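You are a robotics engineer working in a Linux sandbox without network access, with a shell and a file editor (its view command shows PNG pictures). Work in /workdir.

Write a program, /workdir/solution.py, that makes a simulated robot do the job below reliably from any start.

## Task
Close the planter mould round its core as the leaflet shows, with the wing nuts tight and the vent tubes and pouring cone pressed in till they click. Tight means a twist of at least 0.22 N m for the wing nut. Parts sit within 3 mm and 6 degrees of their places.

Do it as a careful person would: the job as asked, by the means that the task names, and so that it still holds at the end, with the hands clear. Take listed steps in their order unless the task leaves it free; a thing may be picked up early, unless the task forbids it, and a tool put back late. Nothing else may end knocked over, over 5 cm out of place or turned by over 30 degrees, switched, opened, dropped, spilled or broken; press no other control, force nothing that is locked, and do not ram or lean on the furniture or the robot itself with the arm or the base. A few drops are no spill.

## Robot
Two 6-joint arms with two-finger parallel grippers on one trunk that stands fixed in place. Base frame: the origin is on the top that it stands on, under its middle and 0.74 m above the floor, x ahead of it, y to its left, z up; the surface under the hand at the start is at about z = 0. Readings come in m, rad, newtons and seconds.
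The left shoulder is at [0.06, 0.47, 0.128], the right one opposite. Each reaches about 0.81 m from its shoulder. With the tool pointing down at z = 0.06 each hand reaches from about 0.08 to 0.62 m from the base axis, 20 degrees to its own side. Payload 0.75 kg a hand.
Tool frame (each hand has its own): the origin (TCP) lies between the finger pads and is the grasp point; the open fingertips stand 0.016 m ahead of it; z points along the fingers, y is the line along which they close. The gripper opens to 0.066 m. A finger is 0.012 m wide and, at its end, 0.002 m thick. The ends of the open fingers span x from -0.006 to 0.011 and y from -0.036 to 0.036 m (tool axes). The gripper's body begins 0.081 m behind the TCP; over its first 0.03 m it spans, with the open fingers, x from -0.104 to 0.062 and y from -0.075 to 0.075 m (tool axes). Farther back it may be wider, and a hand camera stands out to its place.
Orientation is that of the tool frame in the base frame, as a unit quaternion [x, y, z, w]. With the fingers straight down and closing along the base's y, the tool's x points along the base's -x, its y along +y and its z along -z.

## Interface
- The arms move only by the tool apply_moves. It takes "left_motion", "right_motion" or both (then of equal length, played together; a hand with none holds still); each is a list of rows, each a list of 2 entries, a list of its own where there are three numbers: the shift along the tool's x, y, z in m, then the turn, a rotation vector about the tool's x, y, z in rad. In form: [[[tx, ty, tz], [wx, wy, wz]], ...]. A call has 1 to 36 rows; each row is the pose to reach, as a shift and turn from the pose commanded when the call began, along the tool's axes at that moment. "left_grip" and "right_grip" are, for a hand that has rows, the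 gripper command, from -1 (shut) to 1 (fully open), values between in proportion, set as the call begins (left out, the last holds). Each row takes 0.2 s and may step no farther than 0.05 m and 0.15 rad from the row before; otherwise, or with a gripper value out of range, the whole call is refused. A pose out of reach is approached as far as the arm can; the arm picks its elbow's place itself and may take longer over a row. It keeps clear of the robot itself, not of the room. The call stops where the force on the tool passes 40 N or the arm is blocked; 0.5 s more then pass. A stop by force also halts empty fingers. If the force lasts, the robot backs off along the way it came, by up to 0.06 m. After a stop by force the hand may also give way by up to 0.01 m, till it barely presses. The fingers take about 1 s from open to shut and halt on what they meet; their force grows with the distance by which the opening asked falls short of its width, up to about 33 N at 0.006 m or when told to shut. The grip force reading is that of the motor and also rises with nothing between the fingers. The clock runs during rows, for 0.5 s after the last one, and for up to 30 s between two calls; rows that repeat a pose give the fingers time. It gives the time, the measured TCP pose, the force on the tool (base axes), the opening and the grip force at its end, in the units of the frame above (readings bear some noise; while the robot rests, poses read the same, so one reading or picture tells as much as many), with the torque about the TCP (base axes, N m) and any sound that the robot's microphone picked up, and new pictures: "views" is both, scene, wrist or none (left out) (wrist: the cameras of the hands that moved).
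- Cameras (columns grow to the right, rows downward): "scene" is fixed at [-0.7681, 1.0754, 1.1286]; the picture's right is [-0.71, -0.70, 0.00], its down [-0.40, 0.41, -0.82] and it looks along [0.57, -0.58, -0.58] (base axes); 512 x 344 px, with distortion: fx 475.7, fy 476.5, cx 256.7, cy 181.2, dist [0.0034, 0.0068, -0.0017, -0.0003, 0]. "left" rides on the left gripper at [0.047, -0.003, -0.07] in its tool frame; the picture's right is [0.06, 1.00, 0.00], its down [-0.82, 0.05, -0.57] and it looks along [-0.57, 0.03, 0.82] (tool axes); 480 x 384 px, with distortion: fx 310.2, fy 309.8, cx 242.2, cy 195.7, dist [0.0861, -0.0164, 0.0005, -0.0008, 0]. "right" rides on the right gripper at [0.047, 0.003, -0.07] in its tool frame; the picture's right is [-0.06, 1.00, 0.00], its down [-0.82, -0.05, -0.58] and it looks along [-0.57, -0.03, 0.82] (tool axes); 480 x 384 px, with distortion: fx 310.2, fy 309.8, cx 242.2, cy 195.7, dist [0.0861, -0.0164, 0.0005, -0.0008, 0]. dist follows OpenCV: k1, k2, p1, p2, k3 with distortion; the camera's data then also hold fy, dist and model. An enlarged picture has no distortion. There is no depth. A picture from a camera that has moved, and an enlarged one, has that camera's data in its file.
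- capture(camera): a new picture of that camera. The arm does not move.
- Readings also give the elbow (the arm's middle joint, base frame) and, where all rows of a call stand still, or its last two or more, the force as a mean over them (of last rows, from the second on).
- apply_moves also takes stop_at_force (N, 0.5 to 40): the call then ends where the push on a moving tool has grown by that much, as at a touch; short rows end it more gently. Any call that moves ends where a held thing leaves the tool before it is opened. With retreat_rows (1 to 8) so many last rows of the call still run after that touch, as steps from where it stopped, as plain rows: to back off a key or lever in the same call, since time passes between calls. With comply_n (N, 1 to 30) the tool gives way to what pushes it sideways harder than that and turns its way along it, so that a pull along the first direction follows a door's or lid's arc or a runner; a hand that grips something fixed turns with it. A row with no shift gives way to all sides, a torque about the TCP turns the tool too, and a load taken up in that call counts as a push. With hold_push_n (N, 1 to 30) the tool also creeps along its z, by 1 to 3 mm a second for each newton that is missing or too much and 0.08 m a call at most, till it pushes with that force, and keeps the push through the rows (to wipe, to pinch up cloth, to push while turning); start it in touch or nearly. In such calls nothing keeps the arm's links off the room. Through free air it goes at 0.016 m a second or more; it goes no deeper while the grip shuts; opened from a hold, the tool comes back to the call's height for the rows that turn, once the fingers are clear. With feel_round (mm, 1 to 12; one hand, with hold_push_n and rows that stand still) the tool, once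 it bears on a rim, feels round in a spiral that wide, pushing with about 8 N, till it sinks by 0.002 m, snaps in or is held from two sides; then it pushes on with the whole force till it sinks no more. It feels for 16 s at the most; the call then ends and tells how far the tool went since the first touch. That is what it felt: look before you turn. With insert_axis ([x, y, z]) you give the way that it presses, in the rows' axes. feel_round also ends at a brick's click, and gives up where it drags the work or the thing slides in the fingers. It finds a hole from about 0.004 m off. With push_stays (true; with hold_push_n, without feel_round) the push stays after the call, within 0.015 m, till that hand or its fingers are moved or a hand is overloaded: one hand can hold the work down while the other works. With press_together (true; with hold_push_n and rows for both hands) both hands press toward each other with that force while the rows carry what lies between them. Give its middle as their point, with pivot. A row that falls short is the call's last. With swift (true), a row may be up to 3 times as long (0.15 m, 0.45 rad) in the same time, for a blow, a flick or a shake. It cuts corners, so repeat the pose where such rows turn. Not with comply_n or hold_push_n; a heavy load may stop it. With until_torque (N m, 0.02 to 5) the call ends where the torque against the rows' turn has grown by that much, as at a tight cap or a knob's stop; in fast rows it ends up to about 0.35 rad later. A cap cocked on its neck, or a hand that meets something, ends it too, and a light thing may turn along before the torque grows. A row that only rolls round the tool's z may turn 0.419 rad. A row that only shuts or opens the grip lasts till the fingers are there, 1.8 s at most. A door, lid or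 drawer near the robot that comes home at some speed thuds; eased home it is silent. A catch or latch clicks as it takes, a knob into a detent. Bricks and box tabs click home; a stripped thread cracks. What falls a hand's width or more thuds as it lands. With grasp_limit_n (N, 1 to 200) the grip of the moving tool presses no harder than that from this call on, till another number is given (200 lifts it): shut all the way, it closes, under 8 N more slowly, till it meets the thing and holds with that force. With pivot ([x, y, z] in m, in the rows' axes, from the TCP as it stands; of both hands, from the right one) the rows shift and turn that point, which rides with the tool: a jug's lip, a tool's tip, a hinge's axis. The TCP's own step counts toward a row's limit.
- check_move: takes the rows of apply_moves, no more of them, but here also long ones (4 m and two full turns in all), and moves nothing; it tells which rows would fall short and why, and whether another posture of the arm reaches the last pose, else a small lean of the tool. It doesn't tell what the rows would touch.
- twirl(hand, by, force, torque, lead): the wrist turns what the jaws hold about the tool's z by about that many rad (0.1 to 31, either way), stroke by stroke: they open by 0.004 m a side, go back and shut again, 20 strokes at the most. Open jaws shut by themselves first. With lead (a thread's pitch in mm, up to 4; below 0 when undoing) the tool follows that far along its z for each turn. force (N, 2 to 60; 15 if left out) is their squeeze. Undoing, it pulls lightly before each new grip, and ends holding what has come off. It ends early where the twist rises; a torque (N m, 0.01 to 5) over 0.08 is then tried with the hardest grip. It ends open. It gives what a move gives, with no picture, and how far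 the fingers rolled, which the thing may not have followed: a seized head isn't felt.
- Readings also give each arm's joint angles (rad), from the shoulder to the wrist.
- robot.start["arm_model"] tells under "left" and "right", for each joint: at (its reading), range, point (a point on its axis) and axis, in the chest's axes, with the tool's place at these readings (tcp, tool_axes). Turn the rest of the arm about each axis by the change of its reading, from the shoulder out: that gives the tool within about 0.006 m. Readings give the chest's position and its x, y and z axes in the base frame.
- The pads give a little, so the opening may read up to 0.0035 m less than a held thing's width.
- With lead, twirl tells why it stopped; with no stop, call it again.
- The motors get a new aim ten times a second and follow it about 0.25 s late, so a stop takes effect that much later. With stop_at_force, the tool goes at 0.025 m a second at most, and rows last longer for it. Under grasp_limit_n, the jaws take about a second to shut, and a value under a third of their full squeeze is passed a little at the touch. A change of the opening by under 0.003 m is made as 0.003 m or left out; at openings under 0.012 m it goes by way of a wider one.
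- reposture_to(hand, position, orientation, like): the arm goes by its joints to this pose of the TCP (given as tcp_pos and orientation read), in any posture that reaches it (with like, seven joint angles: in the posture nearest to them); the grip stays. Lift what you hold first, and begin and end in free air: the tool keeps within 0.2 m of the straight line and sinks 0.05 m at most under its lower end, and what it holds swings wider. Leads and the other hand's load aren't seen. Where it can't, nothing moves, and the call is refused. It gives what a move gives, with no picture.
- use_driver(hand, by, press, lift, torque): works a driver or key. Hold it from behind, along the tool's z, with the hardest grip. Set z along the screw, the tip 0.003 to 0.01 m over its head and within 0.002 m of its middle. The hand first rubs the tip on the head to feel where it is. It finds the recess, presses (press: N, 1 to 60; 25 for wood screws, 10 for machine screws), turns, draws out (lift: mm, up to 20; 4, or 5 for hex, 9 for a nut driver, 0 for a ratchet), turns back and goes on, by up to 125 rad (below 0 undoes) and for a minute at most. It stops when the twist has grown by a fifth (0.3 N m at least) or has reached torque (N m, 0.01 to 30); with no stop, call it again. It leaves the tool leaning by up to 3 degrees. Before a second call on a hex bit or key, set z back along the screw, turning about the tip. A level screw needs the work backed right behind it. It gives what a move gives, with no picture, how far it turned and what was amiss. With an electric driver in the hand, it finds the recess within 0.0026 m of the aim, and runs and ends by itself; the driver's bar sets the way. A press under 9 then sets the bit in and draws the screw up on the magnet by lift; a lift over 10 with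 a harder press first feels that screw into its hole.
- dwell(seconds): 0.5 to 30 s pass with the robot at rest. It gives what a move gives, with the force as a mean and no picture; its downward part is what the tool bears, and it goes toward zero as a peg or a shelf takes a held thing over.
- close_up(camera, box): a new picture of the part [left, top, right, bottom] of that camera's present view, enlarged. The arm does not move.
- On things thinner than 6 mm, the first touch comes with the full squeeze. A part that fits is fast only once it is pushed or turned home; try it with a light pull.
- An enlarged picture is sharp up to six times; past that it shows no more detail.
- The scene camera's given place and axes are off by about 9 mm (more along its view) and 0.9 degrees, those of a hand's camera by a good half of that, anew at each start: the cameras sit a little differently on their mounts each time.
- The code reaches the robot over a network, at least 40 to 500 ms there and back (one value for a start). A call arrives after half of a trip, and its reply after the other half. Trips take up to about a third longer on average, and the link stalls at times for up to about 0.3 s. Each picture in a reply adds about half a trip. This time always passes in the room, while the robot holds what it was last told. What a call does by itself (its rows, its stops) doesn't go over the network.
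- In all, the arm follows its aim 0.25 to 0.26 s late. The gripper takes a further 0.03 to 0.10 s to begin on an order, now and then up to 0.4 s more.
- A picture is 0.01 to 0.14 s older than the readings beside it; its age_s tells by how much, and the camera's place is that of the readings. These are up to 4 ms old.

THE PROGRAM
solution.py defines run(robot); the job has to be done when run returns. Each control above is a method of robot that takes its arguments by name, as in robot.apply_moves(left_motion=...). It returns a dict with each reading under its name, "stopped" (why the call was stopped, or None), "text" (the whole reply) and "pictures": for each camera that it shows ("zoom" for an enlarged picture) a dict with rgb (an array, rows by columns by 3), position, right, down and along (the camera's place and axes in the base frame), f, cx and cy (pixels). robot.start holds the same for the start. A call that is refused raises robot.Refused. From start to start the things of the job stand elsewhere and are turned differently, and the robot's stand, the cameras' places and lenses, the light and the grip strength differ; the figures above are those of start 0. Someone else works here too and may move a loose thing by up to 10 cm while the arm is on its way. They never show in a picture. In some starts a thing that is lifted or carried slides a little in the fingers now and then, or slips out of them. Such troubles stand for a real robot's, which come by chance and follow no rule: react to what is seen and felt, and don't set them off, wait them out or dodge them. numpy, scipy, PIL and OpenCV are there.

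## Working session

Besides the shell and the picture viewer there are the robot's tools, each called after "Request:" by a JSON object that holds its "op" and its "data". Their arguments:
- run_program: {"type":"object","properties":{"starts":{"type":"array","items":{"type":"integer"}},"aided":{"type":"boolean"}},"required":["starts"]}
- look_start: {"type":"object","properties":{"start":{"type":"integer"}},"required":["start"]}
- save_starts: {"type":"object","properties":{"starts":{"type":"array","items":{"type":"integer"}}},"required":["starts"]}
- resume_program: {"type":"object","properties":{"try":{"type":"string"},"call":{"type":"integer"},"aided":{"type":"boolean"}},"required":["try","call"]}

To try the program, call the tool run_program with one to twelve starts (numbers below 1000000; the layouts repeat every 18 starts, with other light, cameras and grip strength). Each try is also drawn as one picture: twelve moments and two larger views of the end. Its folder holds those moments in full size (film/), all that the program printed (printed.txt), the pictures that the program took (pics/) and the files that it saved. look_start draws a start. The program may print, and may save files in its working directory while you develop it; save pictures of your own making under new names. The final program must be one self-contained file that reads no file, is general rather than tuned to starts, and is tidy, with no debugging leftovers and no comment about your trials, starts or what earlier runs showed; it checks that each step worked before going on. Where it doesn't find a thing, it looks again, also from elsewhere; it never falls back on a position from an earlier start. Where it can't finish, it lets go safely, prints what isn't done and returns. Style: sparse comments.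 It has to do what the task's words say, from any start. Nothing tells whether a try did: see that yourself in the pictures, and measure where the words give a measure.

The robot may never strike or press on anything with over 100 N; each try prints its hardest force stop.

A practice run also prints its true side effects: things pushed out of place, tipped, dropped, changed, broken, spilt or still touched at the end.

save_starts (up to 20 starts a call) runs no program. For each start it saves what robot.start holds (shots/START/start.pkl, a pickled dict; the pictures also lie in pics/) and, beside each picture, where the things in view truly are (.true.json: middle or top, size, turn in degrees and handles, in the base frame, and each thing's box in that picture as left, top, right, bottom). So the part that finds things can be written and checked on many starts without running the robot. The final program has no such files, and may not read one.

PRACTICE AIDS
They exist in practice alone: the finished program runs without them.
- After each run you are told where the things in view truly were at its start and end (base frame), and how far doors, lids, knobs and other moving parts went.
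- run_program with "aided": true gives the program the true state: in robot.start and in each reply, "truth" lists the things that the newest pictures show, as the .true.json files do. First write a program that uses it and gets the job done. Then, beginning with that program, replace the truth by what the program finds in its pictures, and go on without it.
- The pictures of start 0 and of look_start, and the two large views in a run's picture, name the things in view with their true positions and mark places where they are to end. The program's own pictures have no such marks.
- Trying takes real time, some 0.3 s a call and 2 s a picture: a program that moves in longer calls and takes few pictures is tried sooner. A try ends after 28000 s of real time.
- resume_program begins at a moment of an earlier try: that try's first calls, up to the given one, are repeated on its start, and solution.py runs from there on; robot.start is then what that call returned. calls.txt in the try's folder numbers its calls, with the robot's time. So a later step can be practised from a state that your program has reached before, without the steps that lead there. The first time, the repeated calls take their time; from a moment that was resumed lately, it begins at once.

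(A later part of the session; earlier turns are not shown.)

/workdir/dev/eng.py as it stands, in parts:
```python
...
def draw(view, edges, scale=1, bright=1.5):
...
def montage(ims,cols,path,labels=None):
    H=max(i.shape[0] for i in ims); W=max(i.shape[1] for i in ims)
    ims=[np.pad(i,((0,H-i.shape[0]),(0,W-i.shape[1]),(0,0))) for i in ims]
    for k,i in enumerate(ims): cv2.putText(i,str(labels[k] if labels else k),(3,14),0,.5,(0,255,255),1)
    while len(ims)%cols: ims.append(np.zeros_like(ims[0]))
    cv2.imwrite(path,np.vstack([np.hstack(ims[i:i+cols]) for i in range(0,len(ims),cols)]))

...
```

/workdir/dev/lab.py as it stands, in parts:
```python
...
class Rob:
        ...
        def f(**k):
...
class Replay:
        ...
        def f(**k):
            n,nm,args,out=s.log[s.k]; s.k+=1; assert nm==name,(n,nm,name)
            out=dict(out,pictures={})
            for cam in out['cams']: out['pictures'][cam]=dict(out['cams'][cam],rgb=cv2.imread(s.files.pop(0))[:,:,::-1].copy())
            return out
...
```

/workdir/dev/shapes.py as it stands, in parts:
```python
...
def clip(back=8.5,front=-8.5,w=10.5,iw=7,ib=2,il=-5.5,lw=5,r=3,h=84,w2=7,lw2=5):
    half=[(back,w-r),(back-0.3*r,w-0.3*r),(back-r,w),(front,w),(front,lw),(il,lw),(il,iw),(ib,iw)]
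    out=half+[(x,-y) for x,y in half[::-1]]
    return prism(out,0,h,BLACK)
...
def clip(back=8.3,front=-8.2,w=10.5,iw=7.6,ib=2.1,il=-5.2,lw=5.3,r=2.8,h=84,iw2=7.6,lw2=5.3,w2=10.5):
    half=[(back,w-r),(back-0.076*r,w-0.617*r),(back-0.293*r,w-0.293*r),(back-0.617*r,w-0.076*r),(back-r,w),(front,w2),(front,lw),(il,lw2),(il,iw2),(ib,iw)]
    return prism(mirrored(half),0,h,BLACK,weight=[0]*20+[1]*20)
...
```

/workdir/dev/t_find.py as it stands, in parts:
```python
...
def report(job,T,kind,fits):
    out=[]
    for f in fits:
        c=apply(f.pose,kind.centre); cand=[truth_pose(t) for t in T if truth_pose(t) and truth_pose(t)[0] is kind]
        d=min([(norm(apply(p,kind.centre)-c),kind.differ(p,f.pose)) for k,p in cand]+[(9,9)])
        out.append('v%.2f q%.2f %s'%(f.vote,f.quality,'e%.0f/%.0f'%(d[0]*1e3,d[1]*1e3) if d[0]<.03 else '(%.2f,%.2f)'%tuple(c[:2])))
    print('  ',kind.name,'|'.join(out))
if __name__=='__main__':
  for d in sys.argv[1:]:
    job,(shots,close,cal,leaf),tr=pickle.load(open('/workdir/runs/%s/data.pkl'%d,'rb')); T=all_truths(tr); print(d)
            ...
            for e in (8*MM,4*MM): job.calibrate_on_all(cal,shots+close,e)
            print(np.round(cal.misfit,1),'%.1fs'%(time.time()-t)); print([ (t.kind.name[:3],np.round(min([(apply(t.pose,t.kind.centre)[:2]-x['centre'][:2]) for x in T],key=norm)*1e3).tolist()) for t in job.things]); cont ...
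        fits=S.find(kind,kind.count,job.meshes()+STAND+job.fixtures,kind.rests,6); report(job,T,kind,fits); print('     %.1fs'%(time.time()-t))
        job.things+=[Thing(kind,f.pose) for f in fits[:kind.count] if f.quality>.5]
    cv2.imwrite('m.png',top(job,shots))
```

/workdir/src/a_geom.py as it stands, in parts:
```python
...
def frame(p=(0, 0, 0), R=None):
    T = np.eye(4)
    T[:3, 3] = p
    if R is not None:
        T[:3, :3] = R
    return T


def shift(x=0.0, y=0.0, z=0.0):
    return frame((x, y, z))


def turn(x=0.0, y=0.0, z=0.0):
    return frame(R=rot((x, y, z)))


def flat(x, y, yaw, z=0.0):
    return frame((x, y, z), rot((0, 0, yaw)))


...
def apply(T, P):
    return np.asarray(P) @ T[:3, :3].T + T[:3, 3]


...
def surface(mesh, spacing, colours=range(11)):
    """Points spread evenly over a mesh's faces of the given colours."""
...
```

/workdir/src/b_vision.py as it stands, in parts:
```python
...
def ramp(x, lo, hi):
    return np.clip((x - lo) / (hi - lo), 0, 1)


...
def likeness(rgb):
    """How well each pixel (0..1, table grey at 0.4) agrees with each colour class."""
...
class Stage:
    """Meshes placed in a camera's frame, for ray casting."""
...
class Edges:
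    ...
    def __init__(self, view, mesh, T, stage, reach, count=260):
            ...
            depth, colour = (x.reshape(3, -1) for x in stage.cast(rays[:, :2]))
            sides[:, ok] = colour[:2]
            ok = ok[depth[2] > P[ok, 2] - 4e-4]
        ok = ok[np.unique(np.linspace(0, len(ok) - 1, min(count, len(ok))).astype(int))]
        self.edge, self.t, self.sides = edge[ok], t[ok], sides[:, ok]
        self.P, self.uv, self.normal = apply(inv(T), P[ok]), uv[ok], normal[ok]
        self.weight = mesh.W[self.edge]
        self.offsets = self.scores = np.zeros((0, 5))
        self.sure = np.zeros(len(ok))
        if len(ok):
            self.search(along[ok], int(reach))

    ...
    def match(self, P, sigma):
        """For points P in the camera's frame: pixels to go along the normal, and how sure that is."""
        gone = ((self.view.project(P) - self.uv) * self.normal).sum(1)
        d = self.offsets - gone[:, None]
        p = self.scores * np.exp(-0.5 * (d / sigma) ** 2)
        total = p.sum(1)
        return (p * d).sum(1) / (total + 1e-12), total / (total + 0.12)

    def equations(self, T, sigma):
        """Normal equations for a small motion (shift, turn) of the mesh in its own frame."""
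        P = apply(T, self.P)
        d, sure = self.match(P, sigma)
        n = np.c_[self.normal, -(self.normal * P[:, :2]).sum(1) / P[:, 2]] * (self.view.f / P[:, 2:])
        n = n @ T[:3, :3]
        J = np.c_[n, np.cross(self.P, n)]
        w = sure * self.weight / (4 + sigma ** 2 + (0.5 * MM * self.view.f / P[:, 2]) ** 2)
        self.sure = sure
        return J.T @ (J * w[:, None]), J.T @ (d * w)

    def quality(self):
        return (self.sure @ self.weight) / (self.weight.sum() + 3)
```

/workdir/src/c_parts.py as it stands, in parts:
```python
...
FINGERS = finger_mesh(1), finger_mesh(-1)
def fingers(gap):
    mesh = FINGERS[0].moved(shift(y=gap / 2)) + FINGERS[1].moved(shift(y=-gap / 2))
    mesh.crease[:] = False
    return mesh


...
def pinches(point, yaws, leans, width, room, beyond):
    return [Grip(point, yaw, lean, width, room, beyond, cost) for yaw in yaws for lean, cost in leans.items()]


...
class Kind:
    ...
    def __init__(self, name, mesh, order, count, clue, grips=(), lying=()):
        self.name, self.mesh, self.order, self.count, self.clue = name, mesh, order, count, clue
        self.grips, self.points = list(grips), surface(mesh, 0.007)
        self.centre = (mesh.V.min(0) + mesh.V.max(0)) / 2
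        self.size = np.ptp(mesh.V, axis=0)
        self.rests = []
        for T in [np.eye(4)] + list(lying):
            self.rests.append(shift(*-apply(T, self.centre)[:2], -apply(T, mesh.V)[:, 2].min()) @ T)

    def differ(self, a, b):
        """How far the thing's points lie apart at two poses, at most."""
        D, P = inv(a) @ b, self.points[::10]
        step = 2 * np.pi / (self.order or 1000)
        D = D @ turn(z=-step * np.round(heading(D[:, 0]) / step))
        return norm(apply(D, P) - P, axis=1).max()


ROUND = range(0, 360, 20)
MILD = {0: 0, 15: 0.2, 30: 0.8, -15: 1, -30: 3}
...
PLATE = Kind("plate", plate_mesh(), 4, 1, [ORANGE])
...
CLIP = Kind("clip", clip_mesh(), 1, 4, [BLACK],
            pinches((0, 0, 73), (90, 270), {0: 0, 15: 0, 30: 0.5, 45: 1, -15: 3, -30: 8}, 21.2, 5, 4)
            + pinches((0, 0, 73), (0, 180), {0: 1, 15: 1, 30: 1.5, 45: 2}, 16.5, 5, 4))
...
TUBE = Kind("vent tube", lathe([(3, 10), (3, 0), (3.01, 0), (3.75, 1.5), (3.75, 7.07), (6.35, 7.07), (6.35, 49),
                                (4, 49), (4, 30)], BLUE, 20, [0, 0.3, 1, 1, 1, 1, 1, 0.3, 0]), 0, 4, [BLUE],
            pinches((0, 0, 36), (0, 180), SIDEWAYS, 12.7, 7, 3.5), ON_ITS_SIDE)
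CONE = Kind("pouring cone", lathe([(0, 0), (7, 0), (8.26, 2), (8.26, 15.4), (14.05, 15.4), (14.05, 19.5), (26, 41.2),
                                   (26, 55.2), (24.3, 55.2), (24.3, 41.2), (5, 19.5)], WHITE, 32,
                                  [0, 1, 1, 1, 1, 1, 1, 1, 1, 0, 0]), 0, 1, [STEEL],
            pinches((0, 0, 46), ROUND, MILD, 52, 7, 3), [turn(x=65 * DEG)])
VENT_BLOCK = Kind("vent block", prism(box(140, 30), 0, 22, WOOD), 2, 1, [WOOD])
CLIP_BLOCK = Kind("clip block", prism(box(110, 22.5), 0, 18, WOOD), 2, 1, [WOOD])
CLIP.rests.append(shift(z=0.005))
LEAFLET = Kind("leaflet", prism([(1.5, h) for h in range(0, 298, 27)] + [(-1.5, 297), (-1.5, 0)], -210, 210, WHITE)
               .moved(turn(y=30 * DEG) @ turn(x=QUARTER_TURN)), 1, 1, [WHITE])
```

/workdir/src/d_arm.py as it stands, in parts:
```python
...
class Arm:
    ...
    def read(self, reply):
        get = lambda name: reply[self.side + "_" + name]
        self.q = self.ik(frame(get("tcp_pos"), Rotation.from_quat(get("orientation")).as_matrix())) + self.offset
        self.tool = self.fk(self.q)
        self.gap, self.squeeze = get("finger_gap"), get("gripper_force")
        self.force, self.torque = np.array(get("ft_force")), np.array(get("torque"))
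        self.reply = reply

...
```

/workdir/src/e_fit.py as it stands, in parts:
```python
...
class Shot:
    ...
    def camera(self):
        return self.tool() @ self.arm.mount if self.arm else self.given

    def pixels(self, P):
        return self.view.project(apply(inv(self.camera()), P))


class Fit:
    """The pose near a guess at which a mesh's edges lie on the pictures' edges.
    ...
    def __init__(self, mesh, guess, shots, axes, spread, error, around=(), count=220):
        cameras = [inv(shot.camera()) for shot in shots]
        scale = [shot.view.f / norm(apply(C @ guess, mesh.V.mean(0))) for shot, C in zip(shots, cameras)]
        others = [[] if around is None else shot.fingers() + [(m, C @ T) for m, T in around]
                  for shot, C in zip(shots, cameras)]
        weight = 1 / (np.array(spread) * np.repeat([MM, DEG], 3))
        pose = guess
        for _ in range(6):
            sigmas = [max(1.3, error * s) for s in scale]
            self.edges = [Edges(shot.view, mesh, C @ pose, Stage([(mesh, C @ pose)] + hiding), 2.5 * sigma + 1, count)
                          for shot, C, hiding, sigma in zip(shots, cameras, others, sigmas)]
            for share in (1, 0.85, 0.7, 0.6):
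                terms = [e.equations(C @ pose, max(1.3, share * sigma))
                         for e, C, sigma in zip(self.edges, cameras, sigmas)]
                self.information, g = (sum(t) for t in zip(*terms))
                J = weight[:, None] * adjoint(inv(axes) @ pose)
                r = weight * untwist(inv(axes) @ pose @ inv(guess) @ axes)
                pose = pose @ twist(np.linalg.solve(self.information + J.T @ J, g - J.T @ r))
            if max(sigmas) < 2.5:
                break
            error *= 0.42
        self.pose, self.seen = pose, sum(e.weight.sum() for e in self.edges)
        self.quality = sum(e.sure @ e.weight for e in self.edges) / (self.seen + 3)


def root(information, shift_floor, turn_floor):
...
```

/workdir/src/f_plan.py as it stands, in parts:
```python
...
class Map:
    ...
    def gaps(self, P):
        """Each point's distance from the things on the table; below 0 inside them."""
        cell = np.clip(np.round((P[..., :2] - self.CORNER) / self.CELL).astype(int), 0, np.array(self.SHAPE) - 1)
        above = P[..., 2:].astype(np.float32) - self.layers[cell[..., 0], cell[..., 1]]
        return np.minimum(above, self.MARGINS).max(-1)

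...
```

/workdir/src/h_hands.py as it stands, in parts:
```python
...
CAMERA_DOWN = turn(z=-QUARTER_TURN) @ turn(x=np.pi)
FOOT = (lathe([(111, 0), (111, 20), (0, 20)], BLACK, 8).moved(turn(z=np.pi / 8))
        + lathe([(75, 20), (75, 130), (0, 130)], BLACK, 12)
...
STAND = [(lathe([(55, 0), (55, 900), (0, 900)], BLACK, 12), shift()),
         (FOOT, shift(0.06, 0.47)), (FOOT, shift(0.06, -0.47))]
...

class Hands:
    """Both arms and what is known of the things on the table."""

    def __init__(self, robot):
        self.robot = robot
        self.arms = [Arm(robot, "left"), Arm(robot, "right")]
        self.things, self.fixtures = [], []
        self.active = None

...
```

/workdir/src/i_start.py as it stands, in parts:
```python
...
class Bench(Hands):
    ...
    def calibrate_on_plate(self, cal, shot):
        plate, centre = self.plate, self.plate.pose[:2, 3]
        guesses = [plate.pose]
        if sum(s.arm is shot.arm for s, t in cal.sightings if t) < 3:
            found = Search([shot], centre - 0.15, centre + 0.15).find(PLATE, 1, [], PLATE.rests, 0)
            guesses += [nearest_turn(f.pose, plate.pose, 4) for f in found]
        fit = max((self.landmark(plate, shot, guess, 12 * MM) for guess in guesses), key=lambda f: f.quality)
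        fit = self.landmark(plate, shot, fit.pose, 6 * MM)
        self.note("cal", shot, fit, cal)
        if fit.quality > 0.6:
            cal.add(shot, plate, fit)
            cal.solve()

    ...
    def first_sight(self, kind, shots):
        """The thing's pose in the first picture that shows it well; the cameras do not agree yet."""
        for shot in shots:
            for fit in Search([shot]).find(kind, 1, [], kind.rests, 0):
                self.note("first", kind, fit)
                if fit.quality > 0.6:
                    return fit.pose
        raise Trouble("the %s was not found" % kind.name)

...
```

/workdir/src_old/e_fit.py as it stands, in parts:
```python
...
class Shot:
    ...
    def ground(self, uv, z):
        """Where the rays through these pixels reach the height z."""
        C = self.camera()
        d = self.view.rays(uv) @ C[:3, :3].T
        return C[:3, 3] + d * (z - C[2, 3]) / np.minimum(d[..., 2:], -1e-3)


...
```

View /workdir/tmp/m.png

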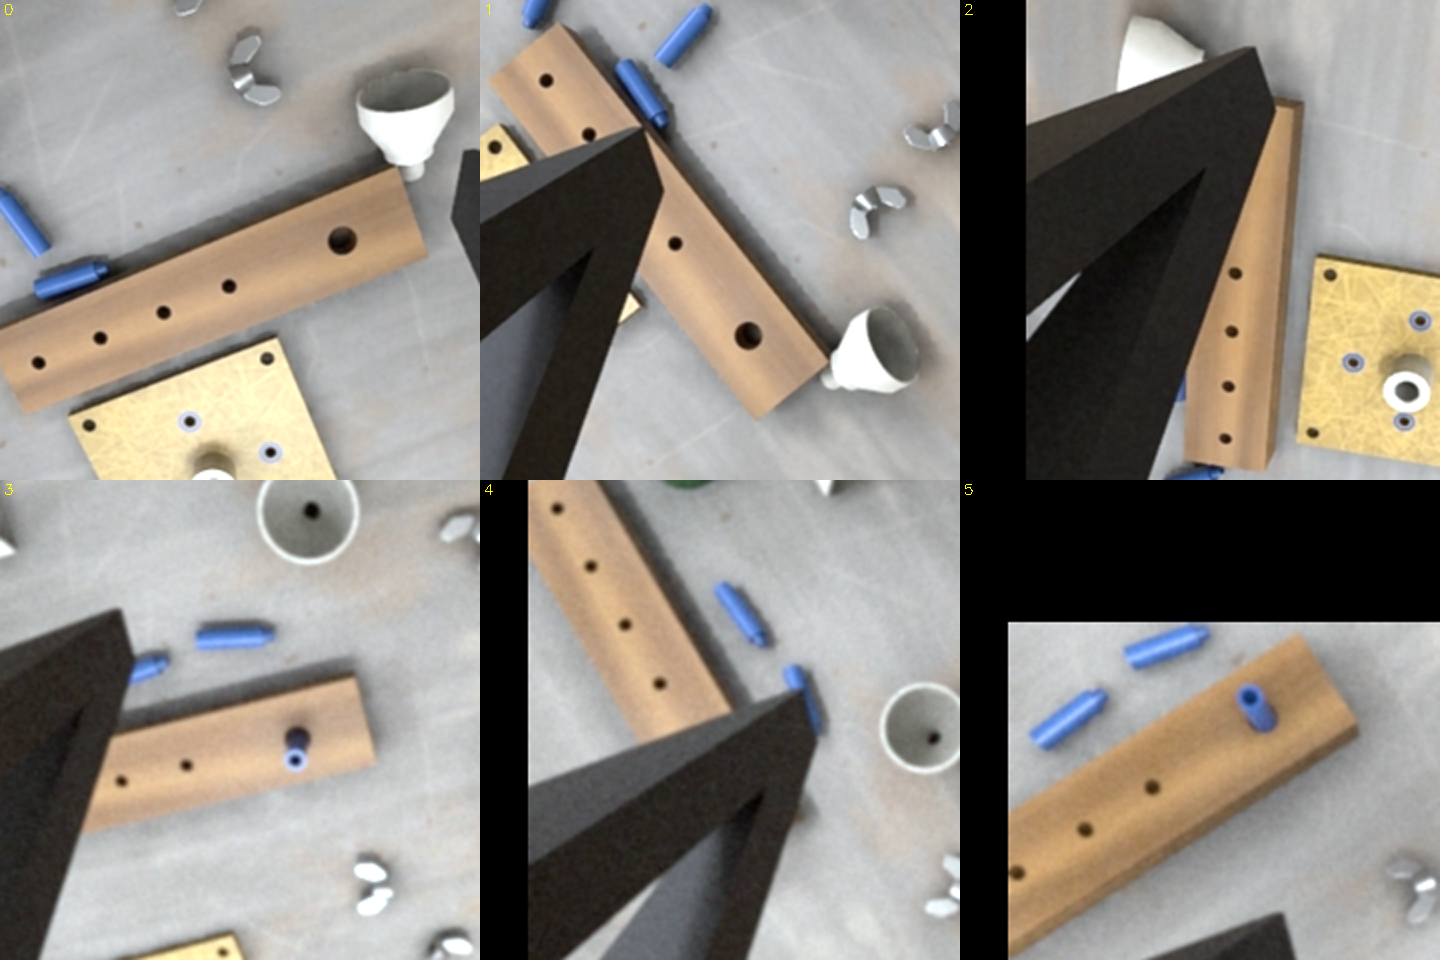

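```bash
cd /workdir; python3 - <<'E'
import re
def sub(f,a,b,n=1):
    s=open(f).read(); assert a in s,(f,a); open(f,'w').write(s.replace(a,b,n))
sub('src/b_vision.py','''pixels to go along the normal, and how sure that is."""''','''pixels to go along the normal, and the strength of the edge there."""''')
sub('src/b_vision.py','''        return (p * d).sum(1) / (total + 1e-12), total / (total + 0.12)
''','''        return (p * d).sum(1) / (total + 1e-12), total
''')
sub('src/b_vision.py','''        d, sure = self.match(P, sigma)
''','''        d, strength = self.match(P, sigma)
        self.sure, self.strength = strength / (strength + 0.12), np.minimum(strength, 1)
''')
sub('src/b_vision.py','''        w = sure * self.weight / (4''','''        w = self.sure * self.weight / (4''')
sub('src/b_vision.py','''        self.sure = sure
        return J.T @ (J * w[:, None]), J.T @ (d * w)

    def quality(self):
        return (self.sure @ self.weight) / (self.weight.sum() + 3)
''','''        return J.T @ (J * w[:, None]), J.T @ (d * w)
''')
sub('src/b_vision.py','''        self.sure = np.zeros(len(ok))
''','')
sub('src/e_fit.py','''        self.quality = sum(e.sure @ e.weight for e in self.edges) / (self.seen + 3)
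''','''        self.quality = sum(e.sure @ e.weight for e in self.edges) / (self.seen + 3)
        self.support = sum(e.strength @ e.weight for e in self.edges) / (self.seen + 3)
''')
sub('src/c_parts.py','''11], [STEEL]''' if 0 else '''0, 1, [STEEL],
            pinches((0, 0, 46), ROUND, MILD, 52, 7, 3), [turn(x=65 * DEG)])''','''0, 1, [STEEL, WHITE],
            pinches((0, 0, 46), ROUND, MILD, 52, 7, 3), [turn(x=65.7 * DEG)])''')
sub('src/c_parts.py','''CLIP.rests.append(shift(z=0.005))
''','''CLIP.rests.append(shift(z=0.005))
TUBE.rests.append(shift(z=0.005))
''')
E
cat > src/g_find.py <<'E'
# ---------------------------------------------------------------- finding things

def clues(shot):
    """For each colour class, how much each pixel speaks for it; grey things show by their contrast."""
    view = shot.view
    size = max(5, int(5 * MM * view.f / shot.camera()[2, 3]) | 1)
    out = likeness(view.rgb)
    out[WHITE] *= ramp(view.rgb.min(2), 0.45, 0.62)
    contrast = cv2.morphologyEx(np.sqrt(view.rgb.mean(2)), cv2.MORPH_GRADIENT, np.ones((size, size)))
    coloured = cv2.dilate(out[[ORANGE, GREEN, BLUE]].max(0), np.ones((size + 2, size + 2)))
    out[STEEL] = ramp(contrast, 0.04, 0.14) * (1 - coloured)
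    return out


def silhouette(shot, placed):
    mask = np.zeros(shot.view.size[::-1], np.uint8)
    C = inv(shot.camera())
    stage = Stage(shot.fingers() + [(m, C @ T) for m, T in placed] + [(FINGERS[0], shift(z=-1))])
    uv = shot.view.c + shot.view.f * stage.xy
    for corners in np.round(np.clip(uv, -9000, 9000)).astype(np.int32):
        cv2.fillConvexPoly(mask, corners, 1)
    return cv2.dilate(mask, np.ones((7, 7), np.uint8))


def seeing(shots, point, within=1.05):
    """The shots that show a point, the nearest to their middle first."""
    off = [abs((shot.pixels(point) / shot.view.size - [0.5, 0.45]) * 2).max() for shot in shots]
    return [shots[k] for k in np.argsort(off) if off[k] < within]


class Search:
    """Looks for things in several pictures at once: every place on the table is tried against the colours seen
    along the rays through it, and the best places are checked by fitting the thing's edges."""

    CELL = 0.003

    def __init__(self, shots, lo=(-0.04, -0.61), hi=(0.74, 0.61)):
        self.shots, self.clues = shots, [clues(shot) for shot in shots]
        self.ground = np.mgrid[lo[0] - 0.06:hi[0] + 0.06:self.CELL, lo[1] - 0.06:hi[1] + 0.06:self.CELL]
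        self.ground = self.ground.transpose(1, 2, 0)
        self.within = ((self.ground > lo) & (self.ground < hi)).all(2)

    def level(self, z):
        return np.dstack([self.ground, np.full(self.within.shape, z)])

    def layer(self, maps, z):
        total, P = 0, self.level(z)
        for shot, picture in zip(self.shots, maps):
            uv = np.clip(shot.pixels(P), -9, 9000).astype(np.float32)
            total = total + cv2.remap(picture, uv, None, cv2.INTER_LINEAR)
        return total[..., 0] / np.maximum(total[..., 1], 1)

    def votes(self, kind, rest, maps):
        """Yaws and, for each, how well the thing would explain the colours at every place."""
        P = apply(rest, surface(kind.mesh, self.CELL, kind.clue if STEEL not in kind.clue else range(11)))
        levels = np.linspace(P[:, 2].max(), P[:, 2].min(), min(5, int(np.ptp(P[:, 2]) / 0.012) + 1), endpoint=False)
        if np.ptp(P[:, 2]) < 0.025:
            slices = [(self.layer(maps, np.percentile(P[:, 2], 75)), P)]
        else:
            slices = [(self.layer(maps, z), P[abs(P[:, 2] - z) < 0.0065]) for z in levels]
        yaws = np.arange(0, 360 / (kind.order or 360) if abs(rest[2, 2]) > 0.99 else 360, 15) * DEG
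        if kind is LEAFLET:
            yaws = np.arange(-12, 13, 6) * DEG
        half = int(norm(P[:, :2], axis=1).max() / self.CELL) + 6
        scores = np.zeros((len(yaws),) + self.within.shape, np.float32)
        for score, yaw in zip(scores, yaws):
            for layer, points in slices:
                inside = np.zeros((2 * half + 1,) * 2, np.float32)
                i, j = np.round(apply(turn(z=yaw), points)[:, :2] / self.CELL).astype(int).T + half
                inside[i, j] = 1
                halo = cv2.dilate(inside, np.ones((9, 9))) - cv2.dilate(inside, np.ones((5, 5)))
                score += cv2.filter2D(layer, -1, inside / inside.sum() - 0.7 * halo / halo.sum()) / len(slices)
        return yaws, scores

    def best_views(self, kind, pose, free):
        """The shots that show most of a thing, the best first."""
        P, worth = apply(pose, kind.points[::len(kind.points) // 40 + 1]), []
        for shot, mask in zip(self.shots, free):
            uv = shot.pixels(P)
            u, v = uv[shot.view.inside(uv, 3)].astype(int).T
            worth.append((mask[v, u].sum() / len(P)) ** 2 * shot.view.f / norm(P[0] - shot.camera()[:3, 3]))
        return [self.shots[k] for k in np.argsort(worth)[::-1] if worth[k] > 0.4 * max(worth)]

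    @staticmethod
    def fit(kind, guess, shot, known, error, count):
        centre = apply(guess, kind.centre)
        near = [(m, T) for m, T in known if norm(apply(T, m.V.mean(0)) - centre) < 0.2]
        return Fit(kind.mesh, guess, [shot], frame(centre), (8, 8, 1, 0.3, 0.3, 15), error, near, count)

    def check(self, kind, guesses, views, known):
        """The guess that fits best, each picture for itself since they agree only to some millimetres."""
        error, options = 0.002 + 0.03 * max(kind.size), []
        rough = sorted((self.fit(kind, g, views[0], known, error, 50) for g in guesses), key=lambda f: -f.support)
        for first in rough:
            if len(options) < 3 and all(kind.differ(first.pose, o.pose) > 0.003 for o in options):
                fits = [self.fit(kind, first.pose, shot, known, error, 120) for shot in views[:3]]
                best = max(fits, key=lambda f: f.support * f.seen ** 0.3)
                best.support = (2 * best.support + np.mean([f.support for f in fits])) / 3
                options.append(best)
        return max(options, key=lambda f: f.support)

    def find(self, kind, count, known, tries=3):
        """Fits for up to `count` things besides the known ones, and the failed candidates, the best first."""
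        solid = [(m, T) for m, T in known if kind not in (CLIP, TUBE) or (m.C != WOOD).any()]
        free = [np.float32(1 - silhouette(shot, solid)) for shot in self.shots]
        maps = [np.dstack([clue[kind.clue].max(0) * mask, mask]) for clue, mask in zip(self.clues, free)]
        ballots = [self.votes(kind, rest, maps) for rest in kind.rests]
        found, vacant = [], self.within & (Map(solid + STAND).gaps(self.level(0)) > 0.003)
        best = np.max([scores.max(0) for _, scores in ballots], 0)
        for _ in range(count + tries):
            vote, peak = (best * vacant).max(), self.ground.reshape(-1, 2)[(best * vacant).argmax()]
            good = [f for f in found if f.support > kind.enough]
            if vote < 0.1 or len(good) >= count and vote < 0.7 * min(f.vote for f in good[:count]):
                break
            near = vacant & (norm(self.ground - peak, axis=2) < 0.006 + 0.2 * max(kind.size))
            vacant &= norm(self.ground - peak, axis=2) > 0.004 + 0.5 * np.sort(kind.size)[1]
            guesses = [(s[near].max(), flat(*self.ground[near][s[near].argmax()], yaw) @ rest)
                       for rest, (yaws, scores) in zip(kind.rests, ballots) for yaw, s in zip(yaws, scores)]
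            guesses = [g for v, g in sorted(guesses, key=lambda o: -o[0])[:24] if v > 0.8 * vote - 0.05]
            views = self.best_views(kind, guesses[0], free)
            if not views:
                continue
            fit = self.check(kind, guesses, views, known + [(kind.mesh, f.pose) for f in good])
            fit.vote, fit.centre = vote, apply(fit.pose, kind.centre)
            twins = [f for f in found if norm(f.centre - fit.centre) < 0.004 + 0.6 * min(kind.size)]
            if all(fit.support > f.support for f in twins):
                found = sorted([f for f in found if f not in twins] + [fit], key=lambda f: -f.support)
            if fit.support > kind.enough:
                vacant &= Map([(kind.mesh, fit.pose)]).gaps(self.level(0)) > 0.003
        return found
E
python3 - <<'E'
s=open('/workdir/src/h_hands.py').read()
a=s.index('FOOT = ('); b=s.index('class Hands')
blk=s[a:b]; s=s[:a].rstrip('\n')+'\n\n\n'+s[b:]; open('/workdir/src/h_hands.py','w').write(s)
open('/workdir/src/c_parts.py','a').write('\n'+blk.rstrip('\n')+'\n')
s=open('/workdir/src/c_parts.py').read().replace("        self.rests = []\n","        self.rests, self.enough = [], 0.45\n"); open('/workdir/src/c_parts.py','w').write(s)
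s=open('/workdir/src/i_start.py').read().replace(", [], PLATE.rests, 0)",", [], 0)").replace(", [], kind.rests, 0)",", [], 0)"); open('/workdir/src/i_start.py','w').write(s)
s=open('/workdir/dev/t_find.py').read()
s=s.replace("'v%.2f q%.2f %s'%(f.vote,f.quality,","'v%.2f s%.2f %s'%(f.vote,f.support,").replace("job.fixtures,kind.rests,6); report(job,T,kind,fits); print('     %.1fs'%(time.time()-t))","job.fixtures,4); print('%.0fs'%(time.time()-t),end=''); report(job,T,kind,fits[:kind.count+2])")
s=s.replace("print(np.round(cal.misfit,1),'%.1fs'%(time.time()-t)); print([ (t.kind.name[:3],np.round(min([(apply(t.pose,t.kind.centre)[:2]-x['centre'][:2]) for x in T],key=norm)*1e3).tolist()) for t in job.things]); continue","continue")
s=s.replace("fits=S.find(","R=S\n        if kind is CLIP: P=job.things[-1].points()[:,:2]; R=Search(shots,P.min(0)-.01,P.max(0)+.01)\n        fits=R.find(").replace("if f.quality>.5","if f.support>.3").replace("cv2.imwrite('m.png'","cv2.imwrite('top_%s.png'%d")
open('/workdir/dev/t_find.py','w').write(s)
E
cd dev; (timeout 550 python3 t_find.py 039_start4 039_start9 039_start13 > /workdir/tmp/f1.txt 2>&1 &) ; timeout 550 python3 t_find.py 039_start2 039_start5 039_start6 > /workdir/tmp/f2.txt 2>&1; sleep 15; cat /workdir/tmp/f1.txt /workdir/tmp/f2.txt | cut -c1-200
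```

```text
039_start4
0s   lid v0.85 s0.61 e2/3
2s   quarter v0.53 s0.76 e2/3|v0.55 s0.72 e1/1|v0.51 s0.70 e3/3|v0.75 s0.68 e3/3|v0.38 s0.27 (0.46,0.25)
1s   core v0.58 s0.64 e1/1
0s   vent block v0.85 s0.83 (0.42,-0.29)
0s   clip block v0.59 s0.53 (0.41,0.41)
2s   clip v0.70 s0.70 e5/5|v0.73 s0.68 e7/31|v0.48 s0.57 e6/7|v0.63 s0.54 e24/44|v0.49 s0.49 e15/32|v0.67 s0.49 e7/8
1s   vent tube v0.82 s0.83 e2/2|v0.84 s0.81 (0.45,-0.12)|v0.81 s0.78 (0.50,-0.20)|v0.79 s0.63 e5/51
2s   pouring cone v0.71 s0.40 (0.47,-0.44)|v0.47 s0.34 (0.19,-0.53)|v0.47 s0.32 (-0.04,0.17)
2s   wing nut v0.82 s0.89 e3/4|v0.91 s0.88 e2/2|v0.66 s0.83 e2/3|v0.88 s0.79 (0.09,-0.28)|v0.59 s0.55 (0.55,-0.10)|v0.64 s0.53 (0.11,-0.29)
039_start9
1s   lid v0.79 s0.42 e7/11|v0.30 s0.18 (0.16,-0.03)|v0.30 s0.15 (0.08,-0.13)
2s   quarter v0.55 s0.77 e4/4|v0.58 s0.70 e4/5|v0.55 s0.61 e3/3|v0.70 s0.58 e2/2|v0.50 s0.24 (0.47,0.31)|v0.38 s0.09 (0.15,0.28)
1s   core v0.50 s0.64 e2/2
0s   vent block v0.82 s0.81 (0.39,-0.20)
0s   clip block v0.58 s0.71 (0.33,0.47)
2s   clip v0.54 s0.72 e6/7|v0.62 s0.65 e6/8|v0.68 s0.54 e9/10|v0.63 s0.53 e10/11|v0.48 s0.39 e15/17|v0.48 s0.37 e14/37
2s   vent tube v0.76 s0.76 e12/56|v0.80 s0.73 (0.46,-0.27)|v0.55 s0.46 (0.39,-0.29)|v0.81 s0.45 e13/14|v0.40 s0.32 (0.46,-0.22)
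2s   pouring cone v0.46 s0.34 (-0.04,0.22)|v0.49 s0.33 (0.50,-0.43)|v0.52 s0.31 (-0.04,0.16)
2s   wing nut v0.72 s0.85 e11/11|v0.86 s0.80 e5/5|v0.85 s0.80 (0.09,-0.28)|v0.71 s0.75 e5/5|v0.57 s0.53 (0.51,-0.36)|v0.61 s0.49 (0.55,-0.09)
039_start13
0s   lid v0.83 s0.55 e4/5
2s   quarter v0.49 s0.74 e3/4|v0.74 s0.73 e3/3|v0.64 s0.71 e3/4|v0.52 s0.69 e2/2|v0.42 s0.34 (0.46,0.24)|v0.42 s0.34 (0.34,0.20)
1s   core v0.55 s0.77 e3/3
0s   vent block v0.80 s0.81 (0.42,-0.29)
0s   clip block v0.45 s0.57 (0.34,0.42)
3s   clip v0.60 s0.69 e3/3|v0.69 s0.66 e6/6|v0.62 s0.60 e3/3|v0.63 s0.55 e6/6|v0.50 s0.52 e18/41|v0.48 s0.51 e18/44
1s   vent tube v0.87 s0.82 (0.15,-0.23)|v0.83 s0.79 (0.14,-0.30)|v0.81 s0.70 e4/38|v0.78 s0.68 e5/54
2s   pouring cone v0.62 s0.40 (0.66,-0.19)|v0.55 s0.32 (0.00,-0.57)|v0.55 s0.21 (-0.02,-0.31)
1s   wing nut v0.81 s0.86 (0.52,-0.28)|v0.76 s0.86 e4/4|v0.81 s0.85 e6/7|v0.94 s0.83 e4/4|v0.55 s0.47 (0.06,-0.00)|v0.62 s0.42 (0.06,0.02)
039_start2
0s   lid v0.84 s0.60 e5/6
2s   quarter v0.59 s0.85 e6/6|v0.65 s0.81 e2/2|v0.64 s0.73 e6/6|v0.55 s0.67 e5/5
1s   core v0.55 s0.65 e5/5
0s   vent block v0.82 s0.81 (0.42,-0.29)
0s   clip block v0.56 s0.61 (0.31,0.42)
2s   clip v0.49 s0.83 e9/9|v0.63 s0.71 e2/4|v0.70 s0.66 e7/8|v0.55 s0.65 e6/28|v0.52 s0.57 e18/26
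1s   vent tube v0.75 s0.83 (0.21,-0.33)|v0.78 s0.82 (0.26,-0.46)|v0.87 s0.82 e3/36|v0.75 s0.75 e2/52
2s   pouring cone v0.52 s0.56 (0.72,0.39)|v0.60 s0.31 (0.00,-0.57)|v0.53 s0.30 (-0.03,0.16)
2s   wing nut v0.90 s0.87 e1/1|v0.91 s0.85 (0.07,-0.32)|v0.72 s0.84 e1/2|v0.76 s0.83 e2/2|v0.56 s0.60 (0.45,-0.39)|v0.55 s0.47 (0.10,-0.33)
039_start5
0s   lid v0.81 s0.59 e6/6
2s   quarter v0.55 s0.73 e9/9|v0.65 s0.73 e7/7|v0.48 s0.70 e6/7|v0.58 s0.67 e8/9|v0.34 s0.23 (0.40,0.34)|v0.34 s0.13 (0.12,0.24)
1s   core v0.56 s0.66 e8/8
0s   vent block v0.81 s0.78 (0.41,-0.23)
0s   clip block v0.59 s0.73 (0.29,0.47)
2s   clip v0.76 s0.80 e8/9|v0.74 s0.78 e8/9|v0.69 s0.70 e8/9|v0.56 s0.68 e19/31|v0.54 s0.63 e23/44|v0.68 s0.61 e9/10
1s   vent tube v0.84 s0.78 e9/9|v0.88 s0.78 (0.49,-0.20)|v0.83 s0.68 (0.35,-0.07)|v0.78 s0.58 e10/53
2s   pouring cone v0.47 s0.80 (0.29,-0.31)|v0.48 s0.34 (0.09,-0.35)|v0.39 s0.33 (0.64,0.27)
1s   wing nut v0.88 s0.87 e7/7|v0.86 s0.81 (0.29,-0.19)|v0.87 s0.81 e6/6|v0.72 s0.72 e5/6|v0.55 s0.41 (0.05,0.13)|v0.51 s0.38 (0.05,-0.04)
039_start6
0s   lid v0.85 s0.61 e4/6
2s   quarter v0.64 s0.78 e10/10|v0.59 s0.74 e10/10|v0.54 s0.72 e13/13|v0.47 s0.46 e16/17|v0.39 s0.26 (0.45,0.21)|v0.34 s0.15 (0.41,0.13)
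1s   core v0.58 s0.64 e7/7
0s   vent block v0.83 s0.87 (0.42,-0.28)
0s   clip block v0.49 s0.69 (0.32,0.39)
2s   clip v0.66 s0.66 e19/20|v0.62 s0.64 e12/15|v0.62 s0.62 e18/20|v0.64 s0.58 e15/23|v0.47 s0.55 e5/15|v0.55 s0.30 e26/49
1s   vent tube v0.83 s0.83 e7/7|v0.73 s0.82 (0.27,-0.32)|v0.82 s0.82 e5/52|v0.83 s0.81 (0.53,-0.06)
2s   pouring cone v0.60 s0.45 (-0.02,0.27)|v0.65 s0.43 (0.19,0.51)|v0.54 s0.29 (-0.02,-0.33)
1s   wing nut v0.82 s0.88 e3/4|v0.86 s0.86 e4/4|v0.79 s0.86 e4/4|v0.71 s0.85 (0.60,-0.33)|v0.65 s0.69 (0.51,-0.25)|v0.62 s0.52 (0.05,-0.04)
```

```bash
cd /workdir; python3 - <<'E'
def sub(f,a,b,n=1):
    s=open(f).read(); assert a in s,(f,a); open(f,'w').write(s.replace(a,b,n))
sub('src/c_parts.py',"0, 1, [STEEL, WHITE],","0, 1, [STEEL],")
sub('src/c_parts.py',"""        self.centre = (mesh.V""","""        self.marks = surface(mesh, 0.003, range(11) if STEEL in clue else clue)
        self.centre = (mesh.V""")
sub('src/c_parts.py',"TUBE.rests.append(shift(z=0.005))\n","TUBE.rests.append(shift(z=0.005))\nCONE.marks = CONE.marks[CONE.marks[:, 2] > 0.052]\n")
sub('src/g_find.py',"apply(rest, surface(kind.mesh, self.CELL, kind.clue if STEEL not in kind.clue else range(11)))","apply(rest, kind.marks)")
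sub('dev/t_find.py',"P=job.things[-1].points()[:,:2]; R=Search(shots,P.min(0)-.01,P.max(0)+.01)","P=apply(job.things[-1].pose,[(x,0,0) for x in (-.078,-.026,.026,.078)])[:,:2]; R=Search(shots,P.min(0)-.01,P.max(0)+.01); R.within&=norm(R.ground[:,:,None]-P,axis=3).min(2)<.009")
sub('dev/t_find.py',"        job.things+=","        if kind in (CONE,TUBE): ims+=[crop(f) for f in fits[:kind.count] if kind is CONE or f.support<.6]\n        job.things+=")
sub('dev/t_find.py',"if __name__=='__main__':\n","""def crop(f):
    e=f.edges[0]; u,v=e.uv.mean(0).astype(int); im=np.pad(draw(e.view,[e],3),((300,300),(300,300),(0,0))); return im[3*v+150:3*v+450,3*u+150:3*u+450].copy()
if __name__=='__main__':
  ims=[]
""")
open('dev/t_find.py','a').write("  montage(ims,5,'c_%s.png'%sys.argv[1])\n")
E
cd dev; (timeout 550 python3 t_find.py 039_start4 039_start9 039_start13 039_start2 039_start5 039_start6 > /workdir/tmp/f1.txt 2>&1 &) ; timeout 550 python3 t_find.py 039_start1 039_start8 039_start10 039_start15 039_start16 039_start17 038_start12 > /workdir/tmp/f2.txt 2>&1; sleep 1; cat /workdir/tmp/f1.txt | grep -E "start|clip |cone|Err" | cut -c1-200;  cat /workdir/tmp/f2.txt | cut -c1-170
```

```text
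039_start4
0s   clip block v0.59 s0.53 (0.41,0.41)
1s   clip v0.73 s0.73 e2/25|v0.70 s0.69 e5/5|v0.64 s0.58 e6/7|v0.67 s0.51 e4/4
2s   pouring cone v0.58 s0.41 (0.47,-0.44)|v0.67 s0.32 (0.30,0.60)|v0.58 s0.15 (0.58,0.58)
039_start9
0s   clip block v0.58 s0.71 (0.33,0.47)
1s   clip v0.62 s0.66 e6/9|v0.68 s0.60 e7/9|v0.61 s0.54 e10/10|v0.68 s0.53 e9/9
2s   pouring cone v0.88 s0.82 (0.52,-0.34)|v0.68 s0.53 (0.71,0.29)|v0.64 s0.43 (0.55,-0.35)
039_start13
0s   clip block v0.45 s0.57 (0.34,0.42)
1s   clip v0.59 s0.70 e6/6|v0.68 s0.68 e6/6|v0.63 s0.59 e2/2|v0.64 s0.56 e3/4
1s   pouring cone v0.92 s0.90 (0.26,-0.38)|v0.69 s0.41 (0.29,0.60)
039_start2
0s   clip block v0.56 s0.61 (0.31,0.42)
1s   clip v0.63 s0.70 e2/4|v0.60 s0.68 e2/4|v0.70 s0.67 e7/8|v0.55 s0.63 e3/4
1s   pouring cone v0.89 s0.87 (0.51,-0.45)|v0.64 s0.28 (0.66,0.29)|v0.71 s0.27 (0.70,0.29)
039_start5
0s   clip block v0.59 s0.73 (0.29,0.47)
1s   clip v0.77 s0.80 e8/9|v0.75 s0.76 e9/9|v0.69 s0.65 e8/27|v0.69 s0.61 e9/11
1s   pouring cone v0.93 s0.81 (0.29,-0.31)|v0.68 s0.15 (0.66,-0.19)
039_start6
0s   clip block v0.49 s0.69 (0.32,0.39)
1s   clip v0.62 s0.66 e12/14|v0.66 s0.66 e19/20|v0.62 s0.62 e18/20|v0.64 s0.57 e15/23
2s   pouring cone v0.87 s0.90 (0.50,-0.25)|v0.62 s0.57 (0.73,0.44)|v0.68 s0.48 (0.32,0.60)
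039_start1
0s   lid v0.88 s0.56 e3/3
2s   quarter v0.67 s0.71 e5/5|v0.54 s0.68 e7/7|v0.76 s0.63 e1/1|v0.49 s0.62 e4/4|v0.38 s0.31 (0.48,0.26)|v0.36 s0.14 (0.13,0.25)
0s   core v0.52 s0.72 e5/5
0s   vent block v0.85 s0.70 (0.42,-0.28)
0s   clip block v0.53 s0.61 (0.28,0.42)
1s   clip v0.66 s0.68 e8/9|v0.62 s0.61 e5/8|v0.64 s0.59 e4/30|v0.69 s0.56 e6/29
1s   vent tube v0.77 s0.84 e5/5|v0.87 s0.78 e4/53|v0.84 s0.77 (0.50,-0.28)|v0.86 s0.73 (0.32,-0.28)
1s   pouring cone v0.90 s0.83 (0.50,-0.44)
1s   wing nut v0.72 s0.87 e5/5|v0.90 s0.82 e4/5|v0.70 s0.81 e8/8|v0.74 s0.79 (0.47,-0.09)|v0.57 s0.49 (0.47,-0.32)|v0.60 s0.46 (0.27,0.19)
039_start8
0s   lid v0.86 s0.60 e1/1
2s   quarter v0.41 s0.84 e2/3|v0.70 s0.76 e2/2|v0.57 s0.72 e1/1|v0.54 s0.68 e2/3|v0.31 s0.23 (0.24,0.46)|v0.34 s0.21 (0.30,0.46)
0s   core v0.58 s0.67 e1/1
0s   vent block v0.84 s0.85 (0.42,-0.28)
0s   clip block v0.48 s0.65 (0.31,0.39)
1s   clip v0.59 s0.62 e5/7|v0.64 s0.59 e5/27|v0.71 s0.57 e5/6|v0.66 s0.41 e2/2
2s   vent tube v0.85 s0.79 e3/3|v0.78 s0.78 e2/50|v0.77 s0.75 (0.36,-0.12)|v0.66 s0.66 (0.40,-0.13)|v0.48 s0.41 (0.37,-0.13)
1s   pouring cone v0.91 s0.74 (0.27,-0.22)|v0.70 s0.27 (0.68,-0.26)
2s   wing nut v0.80 s0.86 e3/4|v0.72 s0.85 e3/4|v0.87 s0.84 e1/1|v0.81 s0.83 (0.31,-0.42)|v0.61 s0.58 (0.54,-0.13)|v0.61 s0.55 (0.54,-0.17)
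039_start10
0s   lid v0.81 s0.55 e1/1
2s   quarter v0.57 s0.73 e8/9|v0.75 s0.71 e3/3|v0.46 s0.70 e6/6|v0.53 s0.70 e7/8|v0.33 s0.11 (0.08,0.21)
0s   core v0.54 s0.61 e4/4
0s   vent block v0.79 s0.79 (0.40,-0.22)
0s   clip block v0.45 s0.66 (0.35,0.46)
1s   clip v0.71 s0.64 e9/9|v0.64 s0.62 e6/8|v0.64 s0.61 e8/10|v0.68 s0.60 e9/10
1s   vent tube v0.74 s0.78 (0.44,-0.06)|v0.86 s0.76 (0.50,-0.01)|v0.72 s0.75 e8/51|v0.73 s0.73 e1/1|v0.61 s0.31 (0.47,-0.00)
1s   pouring cone v0.80 s0.79 (0.36,-0.42)|v0.65 s0.26 (0.65,0.32)|v0.58 s0.23 (0.51,-0.04)
1s   wing nut v0.93 s0.90 e3/3|v0.77 s0.82 (0.32,-0.13)|v0.65 s0.72 e8/9|v0.60 s0.64 e1/2|v0.53 s0.45 (-0.03,-0.05)|v0.46 s0.42 (0.28,0.27)
039_start15
0s   lid v0.83 s0.59 e1/2
2s   quarter v0.53 s0.68 e1/1|v0.53 s0.67 e0/0|v0.55 s0.63 e1/1|v0.64 s0.61 e2/3|v0.40 s0.30 (0.50,0.27)|v0.40 s0.11 (0.45,0.14)
0s   core v0.58 s0.52 e1/1
0s   vent block v0.81 s0.84 (0.42,-0.28)
0s   clip block v0.51 s0.61 (0.38,0.38)
1s   clip v0.62 s0.71 e6/7|v0.68 s0.54 e6/7|v0.65 s0.48 e7/17|v0.58 s0.47 e2/26
1s   vent tube v0.81 s0.81 (0.24,-0.52)|v0.80 s0.80 e1/51|v0.85 s0.77 e2/3|v0.84 s0.69 (0.16,-0.33)
1s   pouring cone v0.88 s0.82 (0.51,-0.30)|v0.65 s0.36 (0.28,0.60)
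1s   wing nut v0.85 s0.89 e2/2|v0.85 s0.86 (0.09,-0.15)|v0.87 s0.80 e2/3|v0.92 s0.78 e2/2
039_start16
0s   lid v0.82 s0.59 e7/7
2s   quarter v0.57 s0.76 e5/6|v0.60 s0.65 e6/6|v0.64 s0.64 e6/6|v0.41 s0.25 (0.15,0.29)|v0.29 s0.21 (0.40,0.24)|v0.33 s0.20 (0.42,0.35)
0s   core v0.43 s0.58 e6/6
0s   vent block v0.79 s0.81 (0.36,-0.23)
0s   clip block v0.53 s0.67 (0.37,0.41)
1s   clip v0.72 s0.66 e8/8|v0.66 s0.61 e10/34|v0.66 s0.50 e6/7|v0.60 s0.40 e10/33
1s   vent tube v0.78 s0.81 e8/57|v0.85 s0.79 (0.43,-0.29)|v0.80 s0.78 e9/9|v0.89 s0.74 (0.08,-0.25)
1s   pouring cone v0.92 s0.87 (0.51,-0.21)
2s   wing nut v0.85 s0.88 e8/8|v0.79 s0.87 e8/8|v0.89 s0.86 (0.18,-0.38)|v0.88 s0.85 e7/8|v0.57 s0.54 (0.40,-0.12)|v0.60 s0.50 (0.69,0.20)
039_start17
0s   lid v0.77 s0.59 e7/7
2s   quarter v0.58 s0.78 e3/3|v0.56 s0.76 e2/2|v0.64 s0.66 e4/4|v0.46 s0.63 e3/4|v0.34 s0.46 (0.21,0.32)|v0.33 s0.22 (0.25,0.23)
1s   core v0.56 s0.61 e4/4
0s   vent block v0.78 s0.86 (0.36,-0.23)
0s   clip block v0.52 s0.66 (0.29,0.47)
1s   clip v0.58 s0.75 e7/8|v0.63 s0.66 e4/6|v0.71 s0.60 e5/28|v0.67 s0.58 e7/8
1s   vent tube v0.84 s0.83 e9/58|v0.85 s0.78 (0.47,0.06)|v0.84 s0.76 (0.08,-0.31)|v0.84 s0.74 e7/8
1s   pouring cone v0.94 s0.85 (0.48,-0.22)|v0.67 s0.16 (0.65,-0.20)
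2s   wing nut v0.85 s0.90 e8/8|v0.87 s0.87 e11/11|v0.79 s0.80 (0.37,-0.43)|v0.80 s0.69 e3/5|v0.57 s0.55 (0.70,0.33)|v0.59 s0.53 (0.69,0.27)
038_start12
0s   lid v0.82 s0.64 e9/9
2s   quarter v0.54 s0.73 e9/9|v0.77 s0.70 e9/10|v0.68 s0.70 e8/9|v0.68 s0.64 e9/9|v0.39 s0.18 (0.44,0.36)|v0.40 s0.17 (0.48,0.29)
0s   core v0.54 s0.75 e9/9
0s   vent block v0.84 s0.79 (0.42,-0.24)
0s   clip block v0.71 s0.81 (0.34,0.44)
1s   clip v0.62 s0.76 e8/9|v0.44 s0.71 e7/9|v0.61 s0.62 e9/9|v0.66 s0.60 e5/8
1s   vent tube v0.75 s0.80 (0.38,-0.41)|v0.79 s0.80 (0.21,-0.37)|v0.80 s0.78 e7/56|v0.75 s0.77 e5/5
1s   pouring cone v0.60 s0.73 (0.06,-0.29)|v0.52 s0.56 (0.71,-0.25)|v0.58 s0.22 (0.70,0.32)
2s   wing nut v0.93 s0.90 (0.09,-0.06)|v0.84 s0.83 e6/6|v0.85 s0.79 e6/6|v0.65 s0.73 e8/8|v0.66 s0.55 (0.56,-0.04)|v0.62 s0.52 (0.57,-0.13)
```

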